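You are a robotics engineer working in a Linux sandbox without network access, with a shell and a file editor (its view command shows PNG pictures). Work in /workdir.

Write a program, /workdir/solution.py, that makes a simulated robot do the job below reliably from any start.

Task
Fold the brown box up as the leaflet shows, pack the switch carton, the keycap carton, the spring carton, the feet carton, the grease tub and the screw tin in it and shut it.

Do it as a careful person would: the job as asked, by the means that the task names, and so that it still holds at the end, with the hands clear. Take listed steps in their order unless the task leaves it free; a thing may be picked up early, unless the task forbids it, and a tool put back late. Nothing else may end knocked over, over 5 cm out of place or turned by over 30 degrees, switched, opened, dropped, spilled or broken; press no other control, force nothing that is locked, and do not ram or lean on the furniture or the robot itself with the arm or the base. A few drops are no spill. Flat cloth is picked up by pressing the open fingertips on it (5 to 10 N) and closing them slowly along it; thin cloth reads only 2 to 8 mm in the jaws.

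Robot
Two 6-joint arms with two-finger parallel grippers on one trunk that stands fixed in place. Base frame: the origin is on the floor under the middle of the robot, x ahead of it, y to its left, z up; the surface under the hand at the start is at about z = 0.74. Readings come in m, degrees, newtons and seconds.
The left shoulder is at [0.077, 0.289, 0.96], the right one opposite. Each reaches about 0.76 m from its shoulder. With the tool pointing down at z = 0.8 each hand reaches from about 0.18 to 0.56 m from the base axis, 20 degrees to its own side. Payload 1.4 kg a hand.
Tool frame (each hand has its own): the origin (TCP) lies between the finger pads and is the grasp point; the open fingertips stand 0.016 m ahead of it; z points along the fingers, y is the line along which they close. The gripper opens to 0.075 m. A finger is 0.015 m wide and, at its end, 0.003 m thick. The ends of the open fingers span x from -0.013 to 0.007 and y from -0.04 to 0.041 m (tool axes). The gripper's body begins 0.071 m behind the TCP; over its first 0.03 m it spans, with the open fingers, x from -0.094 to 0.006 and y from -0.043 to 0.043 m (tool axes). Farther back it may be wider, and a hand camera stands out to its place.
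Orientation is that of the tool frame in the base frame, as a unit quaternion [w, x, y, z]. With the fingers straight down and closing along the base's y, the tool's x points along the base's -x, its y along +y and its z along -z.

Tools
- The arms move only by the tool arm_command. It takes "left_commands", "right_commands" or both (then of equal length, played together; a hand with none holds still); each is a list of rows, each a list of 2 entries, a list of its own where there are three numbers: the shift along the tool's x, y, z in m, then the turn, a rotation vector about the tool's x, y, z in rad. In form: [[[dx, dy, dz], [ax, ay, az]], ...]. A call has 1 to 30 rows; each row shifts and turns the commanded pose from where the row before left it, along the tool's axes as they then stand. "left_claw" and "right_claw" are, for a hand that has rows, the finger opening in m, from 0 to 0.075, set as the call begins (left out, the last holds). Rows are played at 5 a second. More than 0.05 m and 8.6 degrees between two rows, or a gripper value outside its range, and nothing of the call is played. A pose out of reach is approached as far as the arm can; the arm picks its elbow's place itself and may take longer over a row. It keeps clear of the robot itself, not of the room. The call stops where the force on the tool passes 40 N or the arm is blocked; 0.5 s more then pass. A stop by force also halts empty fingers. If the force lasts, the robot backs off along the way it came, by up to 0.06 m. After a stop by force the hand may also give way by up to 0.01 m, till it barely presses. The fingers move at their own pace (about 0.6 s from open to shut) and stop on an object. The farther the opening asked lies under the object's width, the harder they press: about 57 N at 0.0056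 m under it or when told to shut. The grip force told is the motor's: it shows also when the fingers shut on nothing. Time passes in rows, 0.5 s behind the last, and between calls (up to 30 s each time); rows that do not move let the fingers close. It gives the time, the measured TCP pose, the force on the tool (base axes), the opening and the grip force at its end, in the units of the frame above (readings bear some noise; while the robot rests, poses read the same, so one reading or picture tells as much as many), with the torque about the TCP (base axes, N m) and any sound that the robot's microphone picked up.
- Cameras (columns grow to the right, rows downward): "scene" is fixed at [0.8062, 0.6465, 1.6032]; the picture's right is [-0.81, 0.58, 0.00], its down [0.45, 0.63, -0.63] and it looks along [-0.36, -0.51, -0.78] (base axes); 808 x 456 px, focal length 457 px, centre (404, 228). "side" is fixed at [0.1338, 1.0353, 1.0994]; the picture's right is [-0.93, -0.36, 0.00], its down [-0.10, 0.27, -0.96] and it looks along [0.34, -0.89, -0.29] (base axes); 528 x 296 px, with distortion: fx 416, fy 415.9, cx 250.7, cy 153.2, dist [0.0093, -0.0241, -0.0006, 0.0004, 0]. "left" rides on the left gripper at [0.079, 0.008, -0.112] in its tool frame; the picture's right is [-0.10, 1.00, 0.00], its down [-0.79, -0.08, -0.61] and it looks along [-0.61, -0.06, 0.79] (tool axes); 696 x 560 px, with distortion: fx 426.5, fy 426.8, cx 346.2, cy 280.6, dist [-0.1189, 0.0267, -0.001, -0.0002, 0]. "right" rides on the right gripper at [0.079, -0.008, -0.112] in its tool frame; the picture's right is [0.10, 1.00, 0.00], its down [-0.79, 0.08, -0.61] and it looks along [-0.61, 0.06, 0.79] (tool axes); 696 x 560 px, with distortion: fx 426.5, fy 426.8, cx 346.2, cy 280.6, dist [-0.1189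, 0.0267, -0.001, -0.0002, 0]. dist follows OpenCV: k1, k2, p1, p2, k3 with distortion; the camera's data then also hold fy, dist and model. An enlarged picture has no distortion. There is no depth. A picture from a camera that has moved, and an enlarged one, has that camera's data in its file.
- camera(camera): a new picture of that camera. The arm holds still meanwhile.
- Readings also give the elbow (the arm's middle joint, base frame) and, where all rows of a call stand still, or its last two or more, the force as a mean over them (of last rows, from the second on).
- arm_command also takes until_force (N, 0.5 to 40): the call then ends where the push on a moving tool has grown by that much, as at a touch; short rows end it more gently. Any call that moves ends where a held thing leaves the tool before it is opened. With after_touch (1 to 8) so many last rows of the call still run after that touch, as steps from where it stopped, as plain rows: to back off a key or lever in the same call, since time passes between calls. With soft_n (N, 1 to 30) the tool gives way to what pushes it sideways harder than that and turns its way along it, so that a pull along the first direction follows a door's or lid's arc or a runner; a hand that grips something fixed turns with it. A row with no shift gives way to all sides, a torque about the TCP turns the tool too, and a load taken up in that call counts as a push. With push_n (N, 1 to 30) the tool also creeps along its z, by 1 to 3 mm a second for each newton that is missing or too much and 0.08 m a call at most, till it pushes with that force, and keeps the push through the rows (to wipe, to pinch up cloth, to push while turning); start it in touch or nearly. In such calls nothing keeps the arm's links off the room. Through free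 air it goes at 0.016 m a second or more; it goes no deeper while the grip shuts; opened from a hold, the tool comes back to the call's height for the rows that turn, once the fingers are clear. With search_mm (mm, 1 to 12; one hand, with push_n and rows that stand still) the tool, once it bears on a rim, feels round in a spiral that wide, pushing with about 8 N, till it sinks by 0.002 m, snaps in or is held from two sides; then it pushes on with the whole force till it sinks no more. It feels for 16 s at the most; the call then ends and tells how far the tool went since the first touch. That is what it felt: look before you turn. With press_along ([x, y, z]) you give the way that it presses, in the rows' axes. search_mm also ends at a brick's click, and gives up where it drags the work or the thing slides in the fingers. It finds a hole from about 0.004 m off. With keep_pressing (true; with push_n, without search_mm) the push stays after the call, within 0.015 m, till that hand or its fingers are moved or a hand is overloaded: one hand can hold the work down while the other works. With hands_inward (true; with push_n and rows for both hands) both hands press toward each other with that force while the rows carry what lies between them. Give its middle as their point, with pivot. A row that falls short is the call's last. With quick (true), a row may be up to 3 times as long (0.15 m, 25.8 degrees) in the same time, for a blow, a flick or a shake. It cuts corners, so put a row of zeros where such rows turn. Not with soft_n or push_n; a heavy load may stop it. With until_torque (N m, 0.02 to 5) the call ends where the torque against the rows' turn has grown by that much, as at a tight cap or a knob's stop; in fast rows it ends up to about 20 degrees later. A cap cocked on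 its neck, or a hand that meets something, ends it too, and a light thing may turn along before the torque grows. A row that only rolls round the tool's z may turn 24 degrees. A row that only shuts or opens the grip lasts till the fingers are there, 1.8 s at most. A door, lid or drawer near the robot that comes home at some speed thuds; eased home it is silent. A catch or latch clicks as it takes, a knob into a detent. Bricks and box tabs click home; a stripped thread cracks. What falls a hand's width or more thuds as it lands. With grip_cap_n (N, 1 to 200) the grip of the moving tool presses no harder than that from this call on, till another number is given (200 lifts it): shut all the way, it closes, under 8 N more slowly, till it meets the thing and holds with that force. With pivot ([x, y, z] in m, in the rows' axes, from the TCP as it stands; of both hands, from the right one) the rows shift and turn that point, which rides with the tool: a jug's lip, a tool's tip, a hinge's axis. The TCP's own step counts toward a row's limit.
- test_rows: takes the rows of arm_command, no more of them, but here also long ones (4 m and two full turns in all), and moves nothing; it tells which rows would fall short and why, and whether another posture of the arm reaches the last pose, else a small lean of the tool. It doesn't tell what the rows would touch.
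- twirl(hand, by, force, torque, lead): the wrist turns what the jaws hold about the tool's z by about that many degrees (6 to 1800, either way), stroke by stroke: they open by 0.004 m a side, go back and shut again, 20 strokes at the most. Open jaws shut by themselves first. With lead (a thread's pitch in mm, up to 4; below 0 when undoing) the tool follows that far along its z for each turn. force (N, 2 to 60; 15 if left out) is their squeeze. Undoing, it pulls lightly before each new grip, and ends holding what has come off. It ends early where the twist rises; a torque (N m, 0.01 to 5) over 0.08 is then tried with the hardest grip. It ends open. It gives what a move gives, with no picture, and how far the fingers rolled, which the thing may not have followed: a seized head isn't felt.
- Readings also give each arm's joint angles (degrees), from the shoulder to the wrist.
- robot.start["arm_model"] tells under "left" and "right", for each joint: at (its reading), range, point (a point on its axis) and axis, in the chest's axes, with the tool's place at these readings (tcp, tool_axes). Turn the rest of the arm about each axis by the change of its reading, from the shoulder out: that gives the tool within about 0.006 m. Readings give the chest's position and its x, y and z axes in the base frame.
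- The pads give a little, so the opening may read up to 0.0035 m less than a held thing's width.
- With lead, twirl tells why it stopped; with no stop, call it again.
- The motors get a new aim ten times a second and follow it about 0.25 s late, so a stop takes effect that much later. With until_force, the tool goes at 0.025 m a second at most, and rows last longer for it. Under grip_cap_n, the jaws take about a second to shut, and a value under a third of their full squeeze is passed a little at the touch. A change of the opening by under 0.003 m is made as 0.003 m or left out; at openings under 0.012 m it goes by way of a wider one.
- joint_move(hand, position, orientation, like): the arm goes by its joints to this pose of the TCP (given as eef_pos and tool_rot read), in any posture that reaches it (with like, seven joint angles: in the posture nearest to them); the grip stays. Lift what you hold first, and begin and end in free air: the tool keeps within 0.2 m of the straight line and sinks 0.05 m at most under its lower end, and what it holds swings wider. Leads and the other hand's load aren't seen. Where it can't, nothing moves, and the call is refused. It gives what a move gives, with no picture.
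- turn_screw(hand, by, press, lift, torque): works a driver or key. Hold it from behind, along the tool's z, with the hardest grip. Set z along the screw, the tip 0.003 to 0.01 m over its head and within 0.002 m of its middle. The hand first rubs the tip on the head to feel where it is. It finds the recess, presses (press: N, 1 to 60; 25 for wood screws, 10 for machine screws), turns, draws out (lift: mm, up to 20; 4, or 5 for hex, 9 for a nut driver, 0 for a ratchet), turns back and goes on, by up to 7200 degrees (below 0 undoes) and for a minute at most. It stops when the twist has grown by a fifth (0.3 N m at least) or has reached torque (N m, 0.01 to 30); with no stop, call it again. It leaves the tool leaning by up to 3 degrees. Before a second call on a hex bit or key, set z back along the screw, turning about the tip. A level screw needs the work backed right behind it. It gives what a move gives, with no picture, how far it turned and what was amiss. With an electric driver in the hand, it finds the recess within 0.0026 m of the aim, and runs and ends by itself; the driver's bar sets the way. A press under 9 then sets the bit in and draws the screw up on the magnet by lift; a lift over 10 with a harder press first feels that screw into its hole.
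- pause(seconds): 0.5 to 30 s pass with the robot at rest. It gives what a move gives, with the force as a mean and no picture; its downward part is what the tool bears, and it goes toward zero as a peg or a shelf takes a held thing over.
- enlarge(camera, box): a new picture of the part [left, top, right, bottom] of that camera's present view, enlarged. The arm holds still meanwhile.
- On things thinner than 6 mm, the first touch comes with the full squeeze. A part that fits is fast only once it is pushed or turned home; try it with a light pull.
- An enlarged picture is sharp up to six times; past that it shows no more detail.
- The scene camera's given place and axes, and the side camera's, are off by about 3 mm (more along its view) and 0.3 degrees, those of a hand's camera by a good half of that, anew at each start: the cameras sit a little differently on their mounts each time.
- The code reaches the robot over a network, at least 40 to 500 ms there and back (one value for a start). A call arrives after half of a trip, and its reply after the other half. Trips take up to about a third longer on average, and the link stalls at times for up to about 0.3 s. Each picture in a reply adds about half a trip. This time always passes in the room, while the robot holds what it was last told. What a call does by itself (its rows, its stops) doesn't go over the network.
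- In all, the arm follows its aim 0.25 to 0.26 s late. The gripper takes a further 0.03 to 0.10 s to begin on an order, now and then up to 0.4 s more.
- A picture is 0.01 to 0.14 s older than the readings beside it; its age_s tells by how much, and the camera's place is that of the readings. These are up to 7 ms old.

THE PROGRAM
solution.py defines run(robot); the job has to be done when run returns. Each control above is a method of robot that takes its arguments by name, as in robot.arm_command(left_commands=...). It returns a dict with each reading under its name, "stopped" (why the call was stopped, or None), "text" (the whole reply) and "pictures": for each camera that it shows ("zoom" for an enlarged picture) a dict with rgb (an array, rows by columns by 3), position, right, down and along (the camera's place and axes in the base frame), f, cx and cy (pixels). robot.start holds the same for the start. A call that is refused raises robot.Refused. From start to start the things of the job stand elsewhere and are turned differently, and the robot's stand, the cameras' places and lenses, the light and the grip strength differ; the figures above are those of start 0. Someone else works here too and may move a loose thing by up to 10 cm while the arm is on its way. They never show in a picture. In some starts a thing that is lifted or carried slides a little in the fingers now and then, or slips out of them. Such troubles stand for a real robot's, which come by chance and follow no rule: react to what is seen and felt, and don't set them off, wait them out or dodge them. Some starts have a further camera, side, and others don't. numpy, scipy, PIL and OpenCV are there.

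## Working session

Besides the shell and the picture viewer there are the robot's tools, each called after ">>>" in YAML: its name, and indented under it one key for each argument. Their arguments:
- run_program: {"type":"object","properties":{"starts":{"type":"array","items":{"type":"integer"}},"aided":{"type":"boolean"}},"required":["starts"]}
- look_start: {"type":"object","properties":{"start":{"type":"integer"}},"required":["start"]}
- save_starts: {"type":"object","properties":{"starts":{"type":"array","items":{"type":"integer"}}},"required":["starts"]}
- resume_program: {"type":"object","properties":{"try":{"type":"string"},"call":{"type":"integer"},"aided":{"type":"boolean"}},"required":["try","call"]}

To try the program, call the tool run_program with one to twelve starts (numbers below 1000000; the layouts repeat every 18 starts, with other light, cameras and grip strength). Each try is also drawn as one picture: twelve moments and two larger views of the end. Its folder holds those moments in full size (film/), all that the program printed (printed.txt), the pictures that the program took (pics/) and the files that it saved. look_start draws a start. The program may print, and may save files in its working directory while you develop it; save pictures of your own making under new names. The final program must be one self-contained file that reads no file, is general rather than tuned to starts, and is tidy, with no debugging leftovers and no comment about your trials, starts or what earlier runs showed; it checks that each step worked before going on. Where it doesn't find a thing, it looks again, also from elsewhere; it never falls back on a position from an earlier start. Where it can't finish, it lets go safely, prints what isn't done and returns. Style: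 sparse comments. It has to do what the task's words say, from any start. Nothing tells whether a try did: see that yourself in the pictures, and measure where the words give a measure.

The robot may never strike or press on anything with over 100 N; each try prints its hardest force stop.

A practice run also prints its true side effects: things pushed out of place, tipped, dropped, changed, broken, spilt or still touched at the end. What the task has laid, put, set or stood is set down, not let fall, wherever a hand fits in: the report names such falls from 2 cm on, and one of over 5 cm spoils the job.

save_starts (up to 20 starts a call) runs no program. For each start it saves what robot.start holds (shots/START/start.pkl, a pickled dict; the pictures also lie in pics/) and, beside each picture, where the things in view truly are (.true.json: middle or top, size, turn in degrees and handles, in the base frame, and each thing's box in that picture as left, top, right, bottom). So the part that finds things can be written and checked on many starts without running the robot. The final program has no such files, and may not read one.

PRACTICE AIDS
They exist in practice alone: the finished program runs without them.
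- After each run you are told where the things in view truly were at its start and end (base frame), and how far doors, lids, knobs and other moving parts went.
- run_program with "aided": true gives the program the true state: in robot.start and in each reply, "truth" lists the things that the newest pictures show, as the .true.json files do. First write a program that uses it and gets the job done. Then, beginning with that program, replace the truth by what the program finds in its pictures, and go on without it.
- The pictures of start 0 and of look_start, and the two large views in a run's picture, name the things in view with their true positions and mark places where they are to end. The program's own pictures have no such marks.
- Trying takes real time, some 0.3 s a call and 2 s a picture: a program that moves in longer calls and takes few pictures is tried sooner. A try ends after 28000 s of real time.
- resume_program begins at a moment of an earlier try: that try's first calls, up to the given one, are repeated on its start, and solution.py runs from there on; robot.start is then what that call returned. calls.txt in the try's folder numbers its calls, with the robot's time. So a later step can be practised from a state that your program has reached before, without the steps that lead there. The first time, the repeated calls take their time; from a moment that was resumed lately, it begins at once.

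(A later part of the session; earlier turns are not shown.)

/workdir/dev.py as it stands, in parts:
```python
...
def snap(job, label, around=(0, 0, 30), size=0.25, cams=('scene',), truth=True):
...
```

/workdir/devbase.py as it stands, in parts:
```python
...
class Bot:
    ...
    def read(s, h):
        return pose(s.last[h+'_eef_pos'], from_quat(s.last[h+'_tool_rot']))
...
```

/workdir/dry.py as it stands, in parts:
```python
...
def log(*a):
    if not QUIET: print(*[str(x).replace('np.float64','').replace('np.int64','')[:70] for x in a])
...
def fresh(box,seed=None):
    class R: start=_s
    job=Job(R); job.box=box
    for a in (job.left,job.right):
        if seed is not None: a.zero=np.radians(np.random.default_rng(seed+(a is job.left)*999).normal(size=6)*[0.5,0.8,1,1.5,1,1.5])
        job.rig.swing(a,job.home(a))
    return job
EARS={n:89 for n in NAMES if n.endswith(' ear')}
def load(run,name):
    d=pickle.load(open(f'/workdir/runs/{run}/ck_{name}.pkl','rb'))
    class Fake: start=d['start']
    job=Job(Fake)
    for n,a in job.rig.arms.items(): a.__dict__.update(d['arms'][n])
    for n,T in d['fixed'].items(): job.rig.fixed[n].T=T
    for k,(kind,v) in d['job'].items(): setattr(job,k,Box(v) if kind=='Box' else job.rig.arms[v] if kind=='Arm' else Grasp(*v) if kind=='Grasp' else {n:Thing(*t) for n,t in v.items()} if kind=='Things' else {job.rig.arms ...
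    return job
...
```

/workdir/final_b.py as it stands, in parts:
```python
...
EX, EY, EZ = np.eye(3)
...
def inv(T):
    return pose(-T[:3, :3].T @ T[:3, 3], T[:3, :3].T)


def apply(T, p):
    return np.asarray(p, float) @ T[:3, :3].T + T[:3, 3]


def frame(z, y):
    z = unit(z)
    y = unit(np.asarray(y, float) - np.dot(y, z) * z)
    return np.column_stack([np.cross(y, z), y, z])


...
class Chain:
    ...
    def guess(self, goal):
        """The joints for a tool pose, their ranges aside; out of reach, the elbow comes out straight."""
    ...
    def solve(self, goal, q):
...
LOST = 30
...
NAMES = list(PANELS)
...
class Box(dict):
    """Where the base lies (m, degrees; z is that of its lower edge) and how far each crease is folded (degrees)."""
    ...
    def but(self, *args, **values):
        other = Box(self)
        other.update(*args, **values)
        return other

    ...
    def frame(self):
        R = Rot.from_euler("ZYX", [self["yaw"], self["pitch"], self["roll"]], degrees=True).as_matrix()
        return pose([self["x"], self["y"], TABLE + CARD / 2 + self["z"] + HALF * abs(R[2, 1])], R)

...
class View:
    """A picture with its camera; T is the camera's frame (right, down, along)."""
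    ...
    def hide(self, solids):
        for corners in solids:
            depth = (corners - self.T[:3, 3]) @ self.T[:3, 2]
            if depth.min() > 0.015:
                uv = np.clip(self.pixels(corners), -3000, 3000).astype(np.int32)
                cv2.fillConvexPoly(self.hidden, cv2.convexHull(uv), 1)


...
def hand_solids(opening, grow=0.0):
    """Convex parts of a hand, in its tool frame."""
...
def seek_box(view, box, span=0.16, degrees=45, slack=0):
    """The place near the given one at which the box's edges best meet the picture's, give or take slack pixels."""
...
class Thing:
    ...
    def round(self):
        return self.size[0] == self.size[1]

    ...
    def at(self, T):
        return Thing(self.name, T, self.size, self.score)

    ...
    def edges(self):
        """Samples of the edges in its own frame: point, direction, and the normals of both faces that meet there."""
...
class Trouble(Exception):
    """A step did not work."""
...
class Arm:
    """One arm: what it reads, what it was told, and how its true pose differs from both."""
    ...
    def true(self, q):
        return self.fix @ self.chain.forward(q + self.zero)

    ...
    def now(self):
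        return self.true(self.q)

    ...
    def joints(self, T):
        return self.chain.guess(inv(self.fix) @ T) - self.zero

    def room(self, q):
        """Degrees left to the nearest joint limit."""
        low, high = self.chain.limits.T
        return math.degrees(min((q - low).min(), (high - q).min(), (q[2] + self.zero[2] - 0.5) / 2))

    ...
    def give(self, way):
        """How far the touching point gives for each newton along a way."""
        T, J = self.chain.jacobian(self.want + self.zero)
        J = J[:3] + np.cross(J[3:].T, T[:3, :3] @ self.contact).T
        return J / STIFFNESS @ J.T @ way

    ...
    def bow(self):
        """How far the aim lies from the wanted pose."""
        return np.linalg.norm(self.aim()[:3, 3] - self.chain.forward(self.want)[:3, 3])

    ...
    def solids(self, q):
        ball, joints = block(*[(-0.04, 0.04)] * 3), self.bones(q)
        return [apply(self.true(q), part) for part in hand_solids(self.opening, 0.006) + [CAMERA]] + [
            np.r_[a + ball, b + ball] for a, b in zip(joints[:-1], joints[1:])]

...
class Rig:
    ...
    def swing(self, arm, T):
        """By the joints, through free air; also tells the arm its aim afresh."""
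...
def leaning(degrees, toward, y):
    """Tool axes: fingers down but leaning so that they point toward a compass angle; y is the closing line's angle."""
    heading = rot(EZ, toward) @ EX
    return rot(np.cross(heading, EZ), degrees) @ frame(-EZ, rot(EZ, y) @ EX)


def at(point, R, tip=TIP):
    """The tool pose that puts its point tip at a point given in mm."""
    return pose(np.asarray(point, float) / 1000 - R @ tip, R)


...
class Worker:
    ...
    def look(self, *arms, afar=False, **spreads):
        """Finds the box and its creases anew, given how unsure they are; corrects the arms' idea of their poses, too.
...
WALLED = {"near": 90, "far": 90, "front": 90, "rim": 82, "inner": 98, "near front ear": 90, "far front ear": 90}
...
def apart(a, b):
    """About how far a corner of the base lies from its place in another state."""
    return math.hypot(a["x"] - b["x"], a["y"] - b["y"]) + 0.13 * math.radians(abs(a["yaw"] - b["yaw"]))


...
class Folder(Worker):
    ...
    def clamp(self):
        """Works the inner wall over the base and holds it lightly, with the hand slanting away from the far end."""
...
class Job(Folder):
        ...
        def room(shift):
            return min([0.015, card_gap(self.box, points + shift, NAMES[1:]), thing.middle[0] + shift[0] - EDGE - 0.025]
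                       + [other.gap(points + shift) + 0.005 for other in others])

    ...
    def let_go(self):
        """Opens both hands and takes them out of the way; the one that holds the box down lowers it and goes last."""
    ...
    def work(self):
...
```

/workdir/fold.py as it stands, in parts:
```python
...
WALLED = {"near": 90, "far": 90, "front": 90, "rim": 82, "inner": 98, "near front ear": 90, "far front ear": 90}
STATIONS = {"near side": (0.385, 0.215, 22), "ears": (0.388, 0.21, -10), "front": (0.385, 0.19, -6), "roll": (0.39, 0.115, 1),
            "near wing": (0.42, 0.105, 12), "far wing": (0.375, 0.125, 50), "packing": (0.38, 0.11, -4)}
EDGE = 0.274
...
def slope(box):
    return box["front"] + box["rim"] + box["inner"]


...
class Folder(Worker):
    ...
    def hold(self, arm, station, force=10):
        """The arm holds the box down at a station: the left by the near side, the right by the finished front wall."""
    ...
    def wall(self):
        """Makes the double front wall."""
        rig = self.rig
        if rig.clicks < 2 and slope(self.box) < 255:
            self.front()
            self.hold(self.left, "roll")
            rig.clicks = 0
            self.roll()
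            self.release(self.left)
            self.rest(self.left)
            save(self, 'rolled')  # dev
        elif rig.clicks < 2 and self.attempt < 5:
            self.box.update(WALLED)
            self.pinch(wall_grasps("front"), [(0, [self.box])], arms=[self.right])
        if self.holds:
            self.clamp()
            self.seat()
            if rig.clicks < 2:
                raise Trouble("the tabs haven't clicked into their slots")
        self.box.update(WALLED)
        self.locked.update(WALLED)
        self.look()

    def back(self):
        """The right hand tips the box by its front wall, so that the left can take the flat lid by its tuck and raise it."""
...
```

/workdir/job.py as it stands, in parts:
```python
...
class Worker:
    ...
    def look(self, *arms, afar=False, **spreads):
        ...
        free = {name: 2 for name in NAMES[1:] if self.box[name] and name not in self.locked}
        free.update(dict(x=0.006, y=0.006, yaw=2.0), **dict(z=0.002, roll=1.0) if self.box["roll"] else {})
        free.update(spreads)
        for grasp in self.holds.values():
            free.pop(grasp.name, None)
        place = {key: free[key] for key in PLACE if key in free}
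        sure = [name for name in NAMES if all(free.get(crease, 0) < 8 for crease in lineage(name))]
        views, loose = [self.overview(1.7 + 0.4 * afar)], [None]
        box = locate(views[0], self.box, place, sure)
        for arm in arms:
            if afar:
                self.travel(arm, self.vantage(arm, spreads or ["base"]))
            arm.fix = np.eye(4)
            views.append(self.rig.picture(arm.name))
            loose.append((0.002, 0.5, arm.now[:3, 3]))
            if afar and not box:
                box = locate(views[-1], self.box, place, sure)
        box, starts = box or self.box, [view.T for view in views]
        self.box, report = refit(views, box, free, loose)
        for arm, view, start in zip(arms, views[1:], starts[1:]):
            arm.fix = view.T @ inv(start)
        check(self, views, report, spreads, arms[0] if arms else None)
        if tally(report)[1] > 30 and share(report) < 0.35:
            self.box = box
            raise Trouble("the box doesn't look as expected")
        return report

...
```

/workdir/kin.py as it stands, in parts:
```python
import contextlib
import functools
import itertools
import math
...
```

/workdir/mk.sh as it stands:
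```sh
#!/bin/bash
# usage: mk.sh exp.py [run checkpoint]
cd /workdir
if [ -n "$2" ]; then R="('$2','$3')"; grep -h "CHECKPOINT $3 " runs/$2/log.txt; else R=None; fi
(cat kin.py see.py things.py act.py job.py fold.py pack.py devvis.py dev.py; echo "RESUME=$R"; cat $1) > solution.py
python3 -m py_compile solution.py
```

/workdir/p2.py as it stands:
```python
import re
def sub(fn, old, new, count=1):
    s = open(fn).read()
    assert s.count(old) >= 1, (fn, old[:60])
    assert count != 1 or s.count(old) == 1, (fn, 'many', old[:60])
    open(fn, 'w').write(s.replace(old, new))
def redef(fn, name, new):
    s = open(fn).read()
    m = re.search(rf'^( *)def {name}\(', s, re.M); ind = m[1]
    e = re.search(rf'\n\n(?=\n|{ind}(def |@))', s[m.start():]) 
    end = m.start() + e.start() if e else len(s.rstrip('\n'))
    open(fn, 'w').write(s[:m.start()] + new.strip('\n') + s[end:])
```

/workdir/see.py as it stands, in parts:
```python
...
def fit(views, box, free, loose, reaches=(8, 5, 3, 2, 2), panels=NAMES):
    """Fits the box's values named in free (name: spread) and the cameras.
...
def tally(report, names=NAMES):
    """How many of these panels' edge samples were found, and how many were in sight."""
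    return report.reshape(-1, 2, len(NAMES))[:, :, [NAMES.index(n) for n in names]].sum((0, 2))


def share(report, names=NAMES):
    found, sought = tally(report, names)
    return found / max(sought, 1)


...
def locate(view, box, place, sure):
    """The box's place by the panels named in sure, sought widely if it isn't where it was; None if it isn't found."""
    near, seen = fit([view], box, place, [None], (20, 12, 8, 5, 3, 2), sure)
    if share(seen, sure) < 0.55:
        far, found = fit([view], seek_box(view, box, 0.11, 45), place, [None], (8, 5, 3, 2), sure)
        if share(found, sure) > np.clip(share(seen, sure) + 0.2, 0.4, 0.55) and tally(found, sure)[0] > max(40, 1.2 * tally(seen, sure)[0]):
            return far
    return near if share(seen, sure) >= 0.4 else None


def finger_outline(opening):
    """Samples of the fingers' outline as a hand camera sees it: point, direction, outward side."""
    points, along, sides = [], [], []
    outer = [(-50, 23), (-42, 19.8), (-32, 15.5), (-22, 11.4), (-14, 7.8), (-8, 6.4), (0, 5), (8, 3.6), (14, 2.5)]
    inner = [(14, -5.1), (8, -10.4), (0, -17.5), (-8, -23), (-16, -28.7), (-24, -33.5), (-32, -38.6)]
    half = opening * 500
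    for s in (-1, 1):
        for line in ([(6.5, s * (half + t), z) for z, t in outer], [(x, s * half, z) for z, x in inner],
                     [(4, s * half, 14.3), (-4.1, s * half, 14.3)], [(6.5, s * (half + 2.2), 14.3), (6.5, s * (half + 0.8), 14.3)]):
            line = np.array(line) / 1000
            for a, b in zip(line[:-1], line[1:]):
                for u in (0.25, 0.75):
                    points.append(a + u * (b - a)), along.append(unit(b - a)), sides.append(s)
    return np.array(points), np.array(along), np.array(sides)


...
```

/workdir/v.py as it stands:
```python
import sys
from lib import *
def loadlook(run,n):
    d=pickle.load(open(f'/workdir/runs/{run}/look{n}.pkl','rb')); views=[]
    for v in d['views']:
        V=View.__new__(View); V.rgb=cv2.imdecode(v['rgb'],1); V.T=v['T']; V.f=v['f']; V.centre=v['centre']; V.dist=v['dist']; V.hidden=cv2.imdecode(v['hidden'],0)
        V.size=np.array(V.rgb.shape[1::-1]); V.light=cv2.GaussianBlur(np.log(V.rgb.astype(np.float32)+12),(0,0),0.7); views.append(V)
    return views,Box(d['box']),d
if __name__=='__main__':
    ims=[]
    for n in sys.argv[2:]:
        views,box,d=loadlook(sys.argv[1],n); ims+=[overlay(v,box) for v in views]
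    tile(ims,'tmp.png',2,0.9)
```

```bash
cd /workdir; sed -n 205,272p fold.py; grep -l "blocked" runs/*/printed.txt | tail -20 | tr '\n' ' '
```

```text
    def steer(self, arms, box, pushes=None, step=0.01, degrees=4.0):
        """Brings the box to a new state by the panels that these arms hold."""
        n = 2
        for arm in arms:
            ends = [self.holds[arm].tool(blend(self.box, box, u)) for u in np.linspace(0, 1, 5)]
            n = max(n, math.ceil(sum(len(line(A, B, step / 10, degrees / 10)) for A, B in zip(ends[:-1], ends[1:])) / 10))
        states = [blend(self.box, box, (i + 1) / n) for i in range(n)]
        self.rig.play({arm: list(map(self.holds[arm].tool, states)) for arm in arms}, {}, pushes)
        self.box = Box(box)
        self.check_holds()

    def release(self, arm):
        self.rig.press(arm, 0 * EZ, 4)
        self.rig.grip(arm, 0.026 + 0.002 * self.holds.pop(arm).inset, grip_cap_n=200)
        self.withdraw(arm)

    def carry(self, arm, place):
        """Slides the box by the wall that an arm holds, lifting it a little."""
        goal = self.box.but({key: place[key] for key in PLACE})
        self.rig.press(arm, -3 * EZ, 3)
        self.holds[arm].r += 1000 * np.clip((arm.now - arm.goal)[2, 3], -0.003, 0.008)
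        if apart(self.box, goal) > 0.01:
            self.rig.press(arm, 1.5 * EZ, 2)
            self.steer([arm], goal, step=0.006, degrees=2)
            for _ in range(3):
                self.rig.track(arm, arm.goal, [(EX, -2.5, 2.5), (EY, -2.5, 2.5), (EZ, 1.5, 1.5)])
            state(self, arm)
            self.rig.press(arm, -1 * EZ, 3)

    def bring(self, station, within=0.015):
        """Draws the box to a station by whichever wall a hand gets at."""
        walls = ["front"] if "front" in self.locked else []
        walls += [name for name in ("near", "far") if self.box[name] > 65]
        for _ in range(3):
            goal = stationed(self.box, station)
            if apart(self.box, goal) < (0.011 if self.attempt else within):
                return
            for name in walls:
                plans = [(40 * (1 - part), [squared(blend(self.box, goal, u * part), name) for u in (0.5, 1)]) for part in (1, 0.5)]
                with contextlib.suppress(NoWay):
                    arm, plan = self.pinch(wall_grasps(name), plans, [squared(self.box, name)[name] - self.box[name]])
                    break
            else:
                raise NoWay("no hand gets at the box")
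            self.carry(arm, plan[1])
            self.release(arm)
            self.look(arm, **self.doubt(name, 5))
            self.rest(arm)

    def hold(self, arm, station, force=10):
        """The arm holds the box down at a station: the left by the near side, the right by the finished front wall."""
        if arm not in self.holds:
            self.bring(station, 0.06)
            name = "front" if arm is self.right else "near"
            placed = squared(stationed(self.box, station), name)
            if arm is self.right:
                grasps = wall_grasps("front")
                states = [tipped(placed, -16)] + [stationed(self.box, name) for name in ("near wing", "far wing", "packing")]
            else:
                best, states = (0, [tipped(placed, 21, "lid")]) if station == "ears" else (20, [tipped(placed, 14), stationed(placed, "roll")])
                grasps = [(0.6 * abs(slant - best), Grasp("near", 33, -42, slant, flip)) for slant in (20, 15, 10, 0) for flip in (1, -1)]
            self.pinch(grasps, [(0, states)], [placed[name] - self.box[name]], [arm])
        before = self.box
        self.carry(arm, stationed(self.box, station))
        self.rig.press(arm, -force * EZ, 4)
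        if self.box is not before:
            self.look()

runs/107_start325/printed.txt runs/108_start336/printed.txt runs/108_start337/printed.txt 
```

```bash
cd /workdir; cat > t62.py <<'EOF'
import dry
from dry import *
dry.QUIET=True
for x,y in ((0.377,0.1175),(0.383,0.114),(0.39,0.125)):
    box=Box(WALLED,x=x,y=y,yaw=1)
    job=fresh(box,3); arm=job.left
    for way in ((86,0,-180,150),(76,0,-180,150),(76,10,0,150),(76,20,0,150),(76,20,-180,150),(76,20,-45,150),(76,20,90,150),(76,20,-90,150),(76,20,135,150)):
        T=box.frame@at((way[0],-76,56),leaning(*way[1:]))
        if arm.room(arm.joints(T))<3: continue
        job.rig.swing(arm,T); o=[]
        for f in (22,26,28,30,32):
            arm.push=-f*EZ; o.append(round(1000*arm.bow()))
        print(x,y,way,round(1000*np.linalg.norm(arm.give(EZ)),2),o)
EOF
OMP_NUM_THREADS=1 python3 t62.py; grep -h -B2 -A4 "\] harder" runs/*/log.txt | grep -v "^\[\|^--\|choose\|look" | cut -c1-130 | tail -50; grep -h "TEXT.*blocked" runs/9*/log.txt runs/10*/log.txt | cut -c1-100| tail; sed -n 1,12p runs/108_start337/printed.txt
```

```text
0.377 0.1175 (86, 0, -180, 150) 4.08 [87, 102, 110, 118, 125]
0.377 0.1175 (76, 0, -180, 150) 3.99 [85, 100, 108, 115, 122]
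0.377 0.1175 (76, 10, 0, 150) 4.86 [101, 118, 127, 135, 144]
0.377 0.1175 (76, 20, 0, 150) 6.03 [122, 143, 153, 164, 174]
0.377 0.1175 (76, 20, -45, 150) 6.22 [127, 149, 159, 170, 180]
0.377 0.1175 (76, 20, -90, 150) 5.16 [107, 125, 135, 144, 153]
0.383 0.114 (86, 0, -180, 150) 4.16 [89, 104, 112, 120, 128]
0.383 0.114 (76, 0, -180, 150) 4.07 [87, 102, 110, 117, 125]
0.383 0.114 (76, 10, 0, 150) 4.94 [102, 120, 129, 137, 146]
0.383 0.114 (76, 20, 0, 150) 6.11 [124, 145, 155, 166, 176]
0.383 0.114 (76, 20, -45, 150) 6.3 [129, 151, 161, 172, 183]
0.383 0.114 (76, 20, -90, 150) 5.25 [109, 128, 137, 146, 155]
0.39 0.125 (86, 0, -180, 150) 4.14 [88, 104, 112, 120, 127]
0.39 0.125 (76, 0, -180, 150) 4.05 [86, 102, 109, 117, 124]
0.39 0.125 (76, 10, 0, 150) 4.92 [102, 120, 128, 137, 145]
0.39 0.125 (76, 20, 0, 150) 6.11 [124, 145, 155, 166, 176]
0.39 0.125 (76, 20, -45, 150) 6.24 [127, 149, 160, 171, 181]
0.39 0.125 (76, 20, -90, 150) 5.19 [108, 126, 135, 145, 154]
      f 89.5 r 89.2 i 90.0  tab y -73.74 z -0.83 open 33.2 grip 0.0 clicks 0
     left tip [ 69.8 -73.7  44.5] lag [ -6.2   2.3 -11.5] push [  0.   0. -30.] F [-2.2  0.2 26.8] open 0.0 grip 45.0
      f 89.5 r 89.5 i 89.7  tab y -73.74 z -0.87 open 33.2 grip 0.0 clicks 0
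TROUBLE making the front wall the right hand has no free way
     left tip [ 75.3 -76.5  96.9] lag [-0.7 -0.5  0.9] push [0. 0. 0.] F [ 0.1 -0.6 -1.3] open 0.0 grip 45.3
      f 89.5 r 89.6 i 89.7  tab y -73.83 z -0.88 open 33.2 grip 0.1 clicks 0
     left tip [ 70.6 -73.   42.3] lag [ -5.4   3.  -13.7] push [  0.   0. -30.] F [ 0.7 -0.6 29. ] open 0.0 grip 43.7
      f 89.5 r 89.7 i 89.5  tab y -73.74 z -0.89 open 33.2 grip 0.0 clicks 0
TROUBLE making the front wall the tabs haven't clicked into their slots
     left tip [-104.3  302.2  200.1] lag [-3.5 -2.5 -2.9] push [0. 0. 0.] F [1.  0.6 1. ] open 0.0 grip 44.4
      f 89.5 r 89.8 i 89.4  tab y -73.74 z -0.90 open 33.2 grip 0.0 clicks 0
     left tip [ 69.7 -72.2  42.5] lag [ -6.3   3.8 -13.5] push [  0.   0. -30.] F [ 1.3 -0.5 28.4] open 0.0 grip 45.1
      f 89.5 r 89.8 i 89.4  tab y -73.74 z -0.90 open 33.2 grip 0.1 clicks 0
TROUBLE making the front wall the right hand has no free way
     left tip [ 76.7 -76.2  96.2] lag [ 0.7 -0.2  0.2] push [0. 0. 0.] F [ 2.4  0.1 -0.6] open 0.0 grip 45.0
      f 89.5 r 89.5 i 89.7  tab y -73.74 z -0.87 open 33.2 grip 0.0 clicks 0
     left tip [ 71.3 -73.   42.6] lag [ -4.7   3.  -13.4] push [  0.   0. -30.] F [ 0.1  0.6 28.3] open 0.0 grip 44.5
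      f 89.5 r 89.7 i 89.5  tab y -73.74 z -0.89 open 33.2 grip 0.1 clicks 0
TROUBLE making the front wall the right hand has no free way
     left tip [ 76.9 -77.   95.2] lag [ 0.9 -1.  -0.8] push [0. 0. 0.] F [ 0.4  0.3 -0.9] open 0.0 grip 44.7
   TEXT 460 left hand out of reach, approached as far as the arm can: row 1 (row 1: the arm would meet the other arm; short by 0.0
     left tip [ 83.5 -73.9  51.8] lag [-2.5  2.1 -4.2] push [  0.   0. -30.] F [-0.6  0.8 24.3] open 0.0 grip 43.0
      f 89.6 r 82.9 i 96.3  tab y -73.80 z -0.08 open 33.2 grip 0.1 clicks 2
      f 89.5 r 84.4 i 94.8  tab y -73.78 z -0.24 open 33.2 grip 0.1 clicks 2
     left tip [ 78.8 -71.   45.5] lag [ -7.2   5.  -10.5] push [  0.   0. -32.] F [ 0.9  0.4 32.1] open 0.0 grip 42.1
      f 89.7 r 89.1 i 90.1  tab y -73.74 z -0.84 open 33.2 grip 0.0 clicks 2
      f 57.4 r 1.8 i 5.2  tab y -136.97 z 99.36 open 33.1 grip 0.9 clicks 0
     left tip [ 76.5 -67.7  42.4] lag [ -9.5   8.3 -13.6] push [  0.   0. -32.] F [ 1.3 -0.9 29.9] open 0.0 grip 42.8
      f 57.4 r 1.7 i 5.2  tab y -137.07 z 99.31 open 33.1 grip 0.1 clicks 0
TROUBLE making the front wall the tabs haven't clicked into their slots
     left tip [-70.8 286.5 203.9] lag [ 2.3 -0.1  0.9] push [0. 0. 0.] F [1.  0.6 0.8] open 0.0 grip 42.0
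      f 89.6 r 80.8 i 98.3  tab y -73.74 z 0.18 open 33.1 grip 0.1 clicks 2
     left tip [ 81.9 -72.8  44.2] lag [ -4.1   3.2 -11.8] push [  0.   0. -32.] F [ 1.4 -0.  29.6] open 0.0 grip 41.2
      f 89.7 r 89.0 i 90.2  tab y -73.74 z -0.83 open 33.1 grip 0.0 clicks 2
CHECKPOINT 3 call 440
   TEXT 447 stopped in row 2 (left hand): the arm was blocked (hand on something outside); the comma
Trouble making the front wall: a move was stopped: stopped in row 2 (left hand): the arm was blocked (hand on something outside); the commanded pose is now the measured one.
The box is folded, packed and shut.grep: runs/9*/log.txt: No such file or directory
```

```bash
cd /workdir; cp see.py see_v6.py; cp job.py job_v6.py; cp fold.py fold_v6.py; cat all.py; cat > e90.py <<'EOF'
from p2 import *
sub('fold.py','"roll": (0.39, 0.115, 1),\n            "near wing"','"roll": (0.39, 0.115, 1),\n            "roll again": (0.39, 0.13, 1), "near wing"')
sub('fold.py','self.hold(self.left, "roll")\n','self.hold(self.left, "roll" if slope(self.box) < 100 else "roll again")\n')
sub('see.py','''        if share(found, sure) > np.clip(share(seen, sure) + 0.2, 0.4, 0.55) and tally(found, sure)[0] > max(40, 1.2 * tally(seen, sure)[0]):''',
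'''        if share(found, sure) > max(share(seen, sure) + 0.08, 0.4) and tally(found, sure)[0] > max(40, 1.2 * tally(seen, sure)[0] + 12):''')
sub('job.py','''        box, starts = box or self.box, [view.T for view in views]
''','''        box, starts = box or self.box, [view.T for view in views]
        if arms and math.dist(*([b["x"], b["y"]] for b in (box, self.box))) > 0.02:
            box = likelier(views, [self.box, box], place, loose, sure)
''')
sub('see.py','''def finger_outline(opening):''','''def likelier(views, boxes, place, loose, sure):
    """Of these places of the box, the one at which all the views together show most of its edges."""
    starts, counts = [view.T for view in views], []
    for box in boxes:
        counts.append(tally(fit(views, box, place, loose, (12, 8, 5, 3, 2), sure)[1], sure)[0])
        for view, T in zip(views, starts):
            view.T = T
    return boxes[np.argmax(counts)]


def finger_outline(opening):''')
EOF
python3 e90.py; sed -n 5,9p fold.py; sed -n 15,19p fold.py
cat > t61.py <<'EOF'
import dry
from dry import *
dry.QUIET=not len(sys.argv)>2
rng=np.random.default_rng(int(sys.argv[1]))
for f,r,i in ((52,40,70),(48,36,76),(60,45,80),(42,30,55),(70,55,85),(56,40,70),(45,40,80),(40,20,35)):
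    box=Box(x=0.383+rng.normal()*.004,y=0.114+rng.normal()*.004,yaw=rng.normal(),near=87,far=87,front=f,rim=r,inner=i,**EARS)
    job=fresh(box,int(rng.integers(99))); job.attempt=1; job.rig.clicks=0; job.offset=np.array([rng.uniform(-0.005,0.02),rng.uniform(-0.011,0.011),0])
    try:
        job.wall(); job.back(); print(f,r,i,'ok')
    except Trouble as e: print(f,r,i,'T',e,job.offset.round(3))
EOF
export OMP_NUM_THREADS=1; (python3 t61.py 1 > o1.txt 2>&1 & python3 t61.py 2 > o2.txt 2>&1; wait); cat o1.txt o2.txt
```

```text
def experiment(job):
    job.work()
    snap(job,'end',size=0.4)
WALLED = {"near": 90, "far": 90, "front": 90, "rim": 82, "inner": 98, "near front ear": 90, "far front ear": 90}
STATIONS = {"near side": (0.385, 0.215, 22), "ears": (0.388, 0.21, -10), "front": (0.385, 0.19, -6), "roll": (0.39, 0.115, 1),
            "roll again": (0.39, 0.13, 1), "near wing": (0.42, 0.105, 12), "far wing": (0.375, 0.125, 50), "packing": (0.38, 0.11, -4)}
EDGE = 0.274

def apart(a, b):
    """About how far a corner of the base lies from its place in another state."""
    return math.hypot(a["x"] - b["x"], a["y"] - b["y"]) + 0.13 * math.radians(abs(a["yaw"] - b["yaw"]))


52 40 70 ok
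48 36 76 ok
60 45 80 ok
42 30 55 T no hand gets at the inner wall [ 0.014 -0.005  0.   ]
70 55 85 ok
56 40 70 ok
45 40 80 T no hand gets at the inner wall [ 0.006 -0.01   0.   ]
40 20 35 ok
52 40 70 ok
48 36 76 ok
60 45 80 ok
42 30 55 T no hand gets at the inner wall [0.004 0.    0.   ]
70 55 85 ok
56 40 70 ok
45 40 80 ok
40 20 35 ok
```

```bash
cd /workdir; export OMP_NUM_THREADS=1; sed -i 's/"roll again": (0.39, 0.13, 1)/"roll again": (0.39, 0.14, 1)/' fold.py; (python3 t61.py 1 > o1.txt 2>&1 & python3 t61.py 2 > o2.txt 2>&1; wait); cat o1.txt o2.txt; python3 t61.py 2 v 2>&1 | grep -v route | grep -B8 "^42" | cut -c1-150
```

```text
52 40 70 ok
48 36 76 ok
60 45 80 ok
42 30 55 T no hand gets at the inner wall [ 0.014 -0.005  0.   ]
70 55 85 ok
56 40 70 ok
45 40 80 ok
40 20 35 ok
52 40 70 ok
48 36 76 ok
60 45 80 ok
42 30 55 ok
70 55 85 ok
56 40 70 ok
45 40 80 ok
40 20 35 ok
choose the near panel left ((33, 0, 0, -1), 4, [{'x': 0.3 -6.5 of 123
choose the near panel left ((33, -42, 20, -1), 0.0, [{'x' -7.5 of 7
choose the inner wall right (0, -10, 1) 4.9 of 7
choose the front wall right (-40, -11) -38.5 of 9
choose the top of the front wall left (76, 0, -180, 150) -4.5 of 245
choose the front panel left ((22, 0, 0, -1), 0, [{'x': 0.3 -7.5 of 82
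choose the front panel right ((22, 0, 20, -1), 0.0, [{'x':  -5.5 of 11
choose the tuck panel left ((24, 0, -45, 1), 10, [{'x': 0 1.8 of 135
42 30 55 ok
```

```bash
cd /workdir; ls runs/106_start312 | tr '\n' ' '; cat > t63.py <<'EOF'
import dry,glob,os,re
from dry import *
def pic(f):
    d=json.load(open(f+'.json')); d['rgb']=cv2.imread(f+'.png')[...,::-1].copy(); return d
place=dict(x=.006,y=.006,yaw=2.); out=[]
runs=sorted(glob.glob('runs/10[67]_start*'))[int(sys.argv[1])::2]
rng=np.random.default_rng(int(sys.argv[1]))
for k in (7,12,9,11):
  for run in runs:
    run=run[5:]
    if not os.path.exists(f'runs/{run}/ck_{k}.pkl'): continue
    job=load(run,str(k)); arm=job.right; true=job.box
    mount0=Arm('right',job.rig.robot.start).mount
    n=sum(1 for _ in [0]); call=int(re.search(rf'CHECKPOINT {k} call (\d+)',open(f'runs/{run}/log.txt').read())[1])
    fs=sorted(f[:-4] for f in glob.glob(f'runs/{run}/pics/*.png')); fs.sort(key=lambda f:int(os.path.basename(f).split('_')[0]))
    num=lambda f:int(os.path.basename(f).split('_')[0])
    pairs=[]
    for a,b in zip(fs,fs[1:]):
        if a.endswith('zoom') and b.endswith('right') and num(b)-num(a)==1:
            T=View(pic(b)).told@inv(mount0); p=apply(inv(true.frame),T[:3,3])
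            if abs(p[0])<0.08 and abs(p[1])<0.07 and 0.06<p[2]<0.13 and T[2,2]<-0.7 and num(a)>call-60: pairs.append((a,b,T))
    if len(pairs)<6: continue
    a,b,T=pairs[-6:][k-7]
    arm.fix=np.eye(4); arm.q=arm.chain.solve(T,arm.chain.guess(T)); arm.opening=0.035
    whole=job.rig.fixed['scene']; v=View(pic(a)); v.T=whole.T@inv(whole.told)@v.told; v.hide(arm.solids(arm.q))
    h=View(pic(b),arm.now@arm.mount); h.hide([apply(arm.now,p) for p in hand_solids(arm.opening,0.002)])
    loose=[None,(0.002,0.5,arm.now[:3,3])]
    r=rng.uniform(0.025,0.1); an=rng.uniform(0,6.28)
    for kind,start in (('stay',true),('moved',true.but(x=true['x']+r*np.cos(an),y=true['y']+r*np.sin(an),yaw=true['yaw']+rng.uniform(-20,20))),('alias',true.but(y=true['y']+0.045*rng.choice([-1,1])))):
        near,seen=fit([v],start,place,[None],(20,12,8,5,3,2))
        far,found=fit([v],seek_box(v,start,0.11,45),place,[None],(8,5,3,2)) if share(seen)<0.55 else (near,seen)
        res=[]
        for new in (0,1):
            ok=share(found)>max(share(seen)+0.08,0.4) and tally(found)[0]>max(40,1.2*tally(seen)[0]+12) if new else share(found)>np.clip(share(seen)+.2,.4,.55) and tally(found)[0]>max(40,1.2*tally(seen)[0])
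            box=far if ok else near if share(seen)>=.4 else start
            if new and math.dist(*([q['x'],q['y']] for q in (box,start)))>0.02: box=likelier([v,h],[start,box],place,loose,NAMES)
            res.append('ok' if apart(box,true)<0.012 else 'kept' if apart(box,start)<0.025 else 'WRONG')
        cs=[]
        for q in (near,far):
            h0=h.T; cs.append(fit([v,h],q,place,loose,(12,8,5,3,2))[1].sum(2).round().astype(int).ravel().tolist()); h.T=h0
        print(run,k,kind,*res,'near',round(1000*apart(near,true)),cs[0],'far',round(1000*apart(far,true)),cs[1],tally(seen).round(),tally(found).round(),flush=True)
EOF
export OMP_NUM_THREADS=1; (timeout 280 python3 t63.py 0 > o1.txt 2>&1 & timeout 280 python3 t63.py 1 > o2.txt 2>&1; wait); cat o1.txt o2.txt | awk '{print $3,$4,$5}' | sort | uniq -c;  cat o1.txt o2.txt | grep -v " ok ok " | cut -c5-150 | head -50
```

```text
calls.txt ck_0.pkl ck_1.pkl ck_10.pkl ck_11.pkl ck_12.pkl ck_13.pkl ck_2.pkl ck_3.pkl ck_4.pkl ck_5.pkl ck_6.pkl ck_7.pkl ck_8.pkl ck_9.pkl ck_near.pkl ck_rolled.pkl film film.png log.txt look101.pkl look123.pkl look126.pkl look143.pkl look149.pkl look157.pkl look160.pkl look178.pkl look181.pkl look197.pkl look206.pkl look221.pkl look224.pkl look237.pkl look240.pkl look255.pkl look265.pkl look279.pkl look282.pkl look297.pkl look305.pkl look319.pkl look321.pkl look324.pkl look369.pkl look378.pkl look381.pkl look441.pkl look445.pkl look470.pkl look473.pkl look48.pkl look487.pkl look489.pkl look492.pkl look512.pkl look52.pkl look521.pkl look524.pkl look539.pkl look551.pkl look554.pkl look568.pkl look579.pkl look583.pkl look600.pkl look614.pkl look625.pkl look647.pkl look668.pkl look687.pkl look711.pkl look719.pkl look74.pkl look741.pkl look760.pkl look768.pkl look77.pkl look784.pkl look797.pkl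 look924.pkl look97.pkl pics printed.txt sheet0.png sheet1.png sheet2.png shot0.jpg shot1.jpg shot10.jpg shot11.jpg shot12.jpg shot13.jpg shot14.jpg shot15.jpg shot16.jpg shot17.jpg shot18.jpg shot19.jpg shot2.jpg shot20.jpg shot21.jpg shot22.jpg shot23.jpg shot24.jpg shot25.jpg shot26.jpg shot27.jpg shot28.jpg shot29.jpg shot3.jpg shot30.jpg shot31.jpg shot32.jpg shot33.jpg shot4.jpg shot5.jpg shot6.jpg shot7.jpg shot8.jpg shot9.jpg solution.py things616.pkl things618.pkl things635.pkl things637.pkl things657.pkl things659.pkl things678.pkl things680.pkl things697.pkl things699.pkl things721.pkl things723.pkl things743.pkl things745.pkl things770.pkl things772.pkl things794.pkl       7 alias kept kept
      2 alias kept ok
      1 alias ok kept
     32 alias ok ok
      1 moved WRONG WRONG
      3 moved kept kept
     38 moved ok ok
     42 stay ok ok
start318 7 moved kept kept near 66 [19, 167, 10, 70] far 6 [97, 188, 46, 89] [ 17. 166.] [ 72. 183.]
start318 7 alias kept kept near 42 [76, 185, 20, 109] far 6 [103, 188, 45, 89] [ 75. 183.] [ 70. 184.]
start326 7 moved kept kept near 102 [14, 163, 28, 185] far 148 [39, 216, 68, 203] [ 18. 157.] [ 41. 216.]
start326 7 alias kept kept near 34 [46, 106, 15, 140] far 34 [46, 106, 15, 140] [ 65. 104.] [ 65. 104.]
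start318 9 moved WRONG WRONG near 71 [13, 98, 19, 119] far 42 [90, 178, 15, 119] [ 11. 103.] [ 86. 178.]
start318 9 alias kept kept near 43 [87, 178, 17, 119] far 41 [87, 178, 20, 119] [ 74. 173.] [ 75. 178.]
start320 9 alias kept kept near 41 [53, 123, 36, 121] far 3 [65, 120, 61, 141] [ 51. 123.] [ 65. 120.]
start324 9 alias kept ok near 43 [85, 278, 41, 206] far 1 [127, 270, 60, 192] [ 89. 279.] [137. 271.]
start326 9 alias ok kept near 35 [49, 140, 37, 197] far 2 [69, 120, 81, 180] [ 51. 138.] [ 69. 123.]
start318 11 alias kept kept near 50 [28, 56, 39, 93] far 5 [46, 91, 70, 115] [24. 55.] [42. 90.]
start326 11 alias kept ok near 44 [33, 82, 34, 132] far 2 [62, 107, 32, 68] [33. 83.] [ 55. 107.]
start323 7 moved kept kept near 55 [49, 286, 7, 97] far 18 [117, 312, 38, 100] [ 42. 287.] [106. 316.]
start323 7 alias kept kept near 42 [82, 298, 24, 97] far 2 [127, 307, 48, 101] [ 75. 297.] [115. 307.]
start315 9 alias kept kept near 41 [43, 127, 30, 130] far 3 [66, 128, 74, 144] [ 47. 128.] [ 67. 125.]
```

```bash
cd /workdir; cp see_v6.py see.py; cp job_v6.py job.py; cat > e91.py <<'EOF'
from p2 import *
redef('see.py','locate','''def locate(views, loose, box, place, sure):
    """The box's place by the panels named in sure; None if it isn't found.

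    If it isn't where it was, it is sought widely in the first view, and all the views judge between the two places."""
    def judge(box):
        return fit(list(map(copy.copy, views)), box, place, loose, (12, 8, 5, 3, 2), sure)[1]

    near, seen = fit(views[:1], box, place, [None], (20, 12, 8, 5, 3, 2), sure)
    if share(seen, sure) < 0.55:
        far, found = fit(views[:1], seek_box(views[0], box, 0.11, 45), place, [None], (8, 5, 3, 2), sure)
        old, new = map(judge, (near, far)) if views[1:] else (seen, found)
        if share(new, sure) > max(share(old, sure) + 0.08, 0.39) and tally(new, sure)[0] > max(40, 1.2 * tally(old, sure)[0] + 12):
            return far
    return near if share(seen, sure) >= 0.4 else None
''')
sub('job.py','''        box = locate(views[0], self.box, place, sure)
''','')
sub('job.py','''            if afar and not box:
                box = locate(views[-1], self.box, place, sure)
''','''        box = locate(views, loose, self.box, place, sure)
        for view in views[1:] * afar:
            box = box or locate([view], [None], self.box, place, sure)
''')
sub('kin.py','import contextlib\n','import contextlib\nimport copy\n')
EOF
python3 e91.py; head -16 kin.py; grep -n "locate(" *.py | grep -v "_v[0-9]\|final_\|solution\|^e9\|^t[0-9]" ; sed -n 331,360p job.py
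python3 - <<'EOF'
s=open('/workdir/t63.py').read()
a=s.index("        near,seen=fit([v],start"); 
s=s[:a]+'''        box=locate([v,h],loose,start,place,NAMES) or start
        print(run,k,kind,'ok' if apart(box,true)<0.012 else 'kept' if apart(box,start)<0.025 else 'WRONG',round(1000*apart(box,true)),flush=True)
'''
open('/workdir/t64.py','w').write(s.replace("(7,12,9,11)","(7,12,9,11,8,10)"))
EOF
export OMP_NUM_THREADS=1; (timeout 280 python3 t64.py 0 > o1.txt 2>&1 & timeout 280 python3 t64.py 1 > o2.txt 2>&1; wait); cat o1.txt o2.txt | awk '{print $3,$4}' | sort | uniq -c;  cat o1.txt o2.txt | grep -v " ok " | cut -c5-150 | head -50
```

```text
import contextlib
import copy
import functools
import itertools
import math
import re

import cv2
import numpy as np
from scipy.optimize import least_squares
from scipy.spatial import ConvexHull, cKDTree
from scipy.spatial.transform import Rotation as Rot

np.set_printoptions(precision=4, suppress=True, linewidth=160)
EX, EY, EZ = np.eye(3)
OTHER = {"left": "right", "right": "left"}
e4.py:8:    rig.move(L,tool(64,-2.1,50),claw=0.064); rig.settle(L); job.locate(L)
e5.py:15:        rig.move(L,tool(w+9,-2.3,40+53*math.sin(math.radians(th))),claw=(w+9)/1000); rig.settle(L); job.locate(L,dict(near=3))
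e6.py:15:        rig.move(L,tool(w+9,-2.3,20+53*math.sin(math.radians(th))),claw=(w+9)/1000); rig.settle(L); job.locate(L,dict(near=3))
e7.py:4:    job.locate(L,dict(near=3))
e7.py:10:    rig.move(Rr,shifted(H,0.06*EZ),claw=0.06); rig.settle(Rr); job.locate(Rr)
e8.py:5:    job.locate(L,dict(near=3))
job.py:349:        box = locate(views, loose, self.box, place, sure)
job.py:351:            box = box or locate([view], [None], self.box, place, sure)
see.py:465:def locate(views, loose, box, place, sure):
    def look(self, *arms, afar=False, **spreads):
        """Finds the box and its creases anew, given how unsure they are; corrects the arms' idea of their poses, too.

        With afar, each of the arms first goes to where its camera shows the whole box."""
        free = {name: 2 for name in NAMES[1:] if self.box[name] and name not in self.locked}
        free.update(dict(x=0.006, y=0.006, yaw=2.0), **dict(z=0.002, roll=1.0) if self.box["roll"] else {})
        free.update(spreads)
        for grasp in self.holds.values():
            free.pop(grasp.name, None)
        place = {key: free[key] for key in PLACE if key in free}
        sure = [name for name in NAMES if all(free.get(crease, 0) < 8 for crease in lineage(name))]
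        views, loose = [self.overview(1.7 + 0.4 * afar)], [None]
        for arm in arms:
            if afar:
                self.travel(arm, self.vantage(arm, spreads or ["base"]))
            arm.fix = np.eye(4)
            views.append(self.rig.picture(arm.name))
            loose.append((0.002, 0.5, arm.now[:3, 3]))
        box = locate(views, loose, self.box, place, sure)
        for view in views[1:] * afar:
            box = box or locate([view], [None], self.box, place, sure)
        box, starts = box or self.box, [view.T for view in views]
        self.box, report = refit(views, box, free, loose)
        for arm, view, start in zip(arms, views[1:], starts[1:]):
            arm.fix = view.T @ inv(start)
        check(self, views, report, spreads, arms[0] if arms else None)
        if tally(report)[1] > 30 and share(report) < 0.35:
            self.box = box
            raise Trouble("the box doesn't look as expected")
        return report
      6 alias kept
     67 alias ok
      7 moved kept
     66 moved ok
     73 stay ok
start326 7 moved kept 97
start326 7 alias kept 34
start318 9 moved kept 68
start318 9 alias kept 43
start318 8 moved kept 75
start318 8 alias kept 43
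start318 10 moved kept 102
start318 10 alias kept 46
start323 7 moved kept 63
start325 7 moved kept 90
start325 7 alias kept 45
start325 8 moved kept 69
start325 8 alias kept 45
```

```bash
cd /workdir; grep -n "def run" -A32 dev.py | head -60; cat > x90.py <<'EOF'
def experiment(job):
    seat=Job.seat; n=[0]
    def once(self):
        n[0]+=1
        if n[0]==1: raise Trouble('forced')
        seat(self)
    Job.seat=once
    job.first=3; job.last=4; job.attempt=0
    try:
        job.clamp(); job.seat()
    except Trouble as e:
        log('TROUBLE',e); job.let_go()
    job.attempt=1
    job.look(job.left,job.right,afar=True,near=LOST,front=LOST,rim=4,inner=4)
    snap(job,'sprung',size=0.4)
    job.work()
    snap(job,'end',size=0.4)
EOF
./mk.sh x90.py 107_start325 rolled
```

```text
69:def run(robot):
70-    import traceback
71-    job = begin(robot)
72-    try:
73-        experiment(job)
74-    except Exception:
75-        log(traceback.format_exc()[-900:]); print('FAILED')
76-    finally:
77-        finish()
78-def check(job, views, report, free, arm):
79-    msg = ''
80-    if getattr(job.rig, 'truth', None):
81-        try:
82-            tb = true_box(job.rig.truth); b = job.box
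83-            msg = f"err {1000*(b['x']-tb['x']):.1f} {1000*(b['y']-tb['y']):.1f} {b['yaw']-tb['yaw']:.1f} " + ' '.join(f"{k}={b[k]:.0f}/{tb[k]:.0f}" if k in tb.known else f"{k}={b[k]:.0f}/?" for k in NAMES[1:] if k in free or (k in tb.known and abs(b[k] - tb[k]) > 4))
84-        except Exception as e: msg = repr(e)
85-    else: msg = ' '.join(f"{k}={job.box[k]:.3g}" for k in free)
86-    fx = (1000 * (apply(arm.fix, arm.now[:3, 3]) - arm.now[:3, 3])).round(1) if arm else ''
87-    log('look', job.rig.calls, ' '.join(f'{share(r):.2f}/{int(r[1].sum())}' for r in report), fx, short(msg))
88-    if KEEPVIEWS:
89-        pickle.dump(dict(views=[dict(rgb=cv2.imencode('.jpg', v.rgb, [1, 95])[1], T=v.T, f=v.f, centre=v.centre, dist=v.dist, hidden=cv2.imencode('.png', v.hidden)[1]) for v in views], box=dict(job.box), free=free, truth=getattr(job.rig, 'truth', None)), open(f'look{job.rig.calls}.pkl', 'wb'))
90-KEEPVIEWS = True
91-def tilt(job, arm, name):
92-    T = inv(crease(job.box, name)) @ arm.now; w = arm.opening / 2
93-    tips = sorted([1000 * apply(T, TIP + [0, s * w, 0]) for s in (1, -1)], key=lambda p: p[0])
94-    log('      in', tips[0][[0, 2]].round(1), 'out', tips[1][[0, 2]].round(1), 'open', round(2000 * w, 1), 'grip', job.rig.reply[arm.name + '_grasp_force'], 'F', arm.force)
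95-
96-def keep(job, view, name=None):
97-    tr = {t['name']: t for t in getattr(job.rig, 'truth', None) or []}
98-    msg = ''
99-    for k, t in job.known().items():
100-        if name in (None, k):
101-            e = (1000 * (t.middle - tr[k]['centre'])).round(0).astype(int).tolist() if k in tr else '?'
CHECKPOINT rolled call 417
```

>>> resume_program:
  try: "107_start325"
  call: 417

```text
start 325: the program ran to its end; ended at 1589 s after 346 calls; force stops 0; side effects: none; picture: runs/109_start325/film.png
truly, at the start (base frame, m): brown box middle [0.431, 0.214, 0.741], turned 27.0 degrees; switch carton middle [0.36, -0.086, 0.762], turned -93.0 degrees; brown box inside top [0.43, 0.215, 0.743], turned 27.0 degrees; keycap carton middle [0.452, -0.171, 0.763], turned -93.0 degrees; spring carton middle [0.55, -0.095, 0.761], turned -93.0 degrees; feet carton middle [0.357, -0.166, 0.761], turned -93.0 degrees; grease tub middle [0.455, -0.091, 0.762], turned -93.0 degrees; screw tin middle [0.547, -0.175, 0.761], turned -93.0 degrees; brown box left side middle [0.317, 0.156, 0.741], turned to 0.0 degrees (shut 90.0, open 0.0); brown box left front ear middle [0.365, 0.06, 0.741], turned to -0.0 degrees (shut 90.0, open 0.0); brown box left back ear middle [0.268, 0.252, 0.741], turned to 0.0 degrees (shut 90.0, open 0.0); brown box front wall middle [0.48, 0.117, 0.741], turned to -0.0 degrees (shut 90.0, open 0.0); brown box wall top middle [0.493, 0.091, 0.741], turned to -0.0 degrees (shut 90.0, open 0.0); brown box back wall middle [0.382, 0.31, 0.741], turned to -0.0 degrees (shut 90.0, open 0.0); brown box inner wall middle [0.507, 0.065, 0.741], turned to -0.0 degrees (shut 90.0, open 0.0); brown box left lid wing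 middle [0.229, 0.352, 0.741], turned to 0.0 degrees (shut 90.0, open 0.0)
truly, at the end (base frame, m): brown box middle [0.364, 0.142, 0.741], turned 0.0 degrees; switch carton middle [0.36, -0.086, 0.762], turned -93.0 degrees; brown box inside top [0.364, 0.144, 0.743], turned 0.0 degrees; keycap carton middle [0.452, -0.171, 0.763], turned -93.0 degrees; spring carton middle [0.55, -0.095, 0.761], turned -93.0 degrees; feet carton middle [0.357, -0.166, 0.761], turned -93.0 degrees; grease tub middle [0.455, -0.091, 0.762], turned -93.0 degrees; screw tin middle [0.547, -0.175, 0.761], turned -93.0 degrees; brown box left front ear middle [0.29, 0.062, 0.77], turned to 87.3 degrees (shut 90.0, open 0.0); brown box left side middle [0.26, 0.142, 0.768], turned to 86.3 degrees (shut 90.0, open 0.0); brown box inner wall middle [0.364, 0.053, 0.798], turned to 72.3 degrees (shut 90.0, open 0.0); brown box wall top middle [0.364, 0.028, 0.787], turned to 38.1 degrees (shut 90.0, open 0.0); brown box front wall middle [0.364, 0.044, 0.763], turned to 52.4 degrees (shut 90.0, open 0.0); brown box left back ear middle [0.29, 0.221, 0.77], turned to 88.5 degrees (shut 90.0, open 0.0); brown box right front ear middle [0.436, 0.063, 0.769], turned to 89.5 degrees (shut 90.0, open 0.0); brown box back wall middle [0.364, 0.25, 0.742], turned to 0.0 degrees (shut 90.0, open 0.0)
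truly, parts that move: brown box left side turns from 90 (shut) to 0 (open) degrees: 0 at the start, 0 to 143.6 on the way, 86.3 at the end; brown box left front ear turns from 90 (shut) to 0 (open) degrees: -0 at the start, -16.8 to 151.8 on the way, 87.3 at the end; brown box left back ear turns from 90 (shut) to 0 (open) degrees: 0 at the start, -17 to 151.7 on the way, 88.5 at the end; brown box front wall turns from 90 (shut) to 0 (open) degrees: -0 at the start, -1.8 to 90.8 on the way, 52.4 at the end; brown box wall top turns from 90 (shut) to 0 (open) degrees: -0 at the start, -0.2 to 75.2 on the way, 38.1 at the end; brown box back wall turns from 90 (shut) to 0 (open) degrees: -0 at the start, -1.4 to 10.3 on the way, 0 at the end; brown box inner wall turns from 90 (shut) to 0 (open) degrees: -0 at the start, -0 to 121.2 on the way, 72.3 at the end; brown box left lid wing turns from 90 (shut) to 0 (open) degrees: 0 at the start, 0 to 0.7 on the way, 0.5 at the end
Trouble making the front wall: the inner wall doesn't go down.
Trouble making the front wall: the inner wall doesn't go down.
Trouble making the front wall: the inner wall doesn't go down.
Trouble making the front wall: the tabs haven't clicked into their slots.
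Trouble making the front wall: the left hand doesn't get over the near panel.
Trouble making the front wall: the left hand doesn't get over the near panel.
Not done: making the front wall, raising the lid, folding the wings, folding the tuck, packing the switch carton, packing the keycap carton, packing the spring carton, packing the feet carton, packing the grease tub, packing the screw tin, shutting the box.
```

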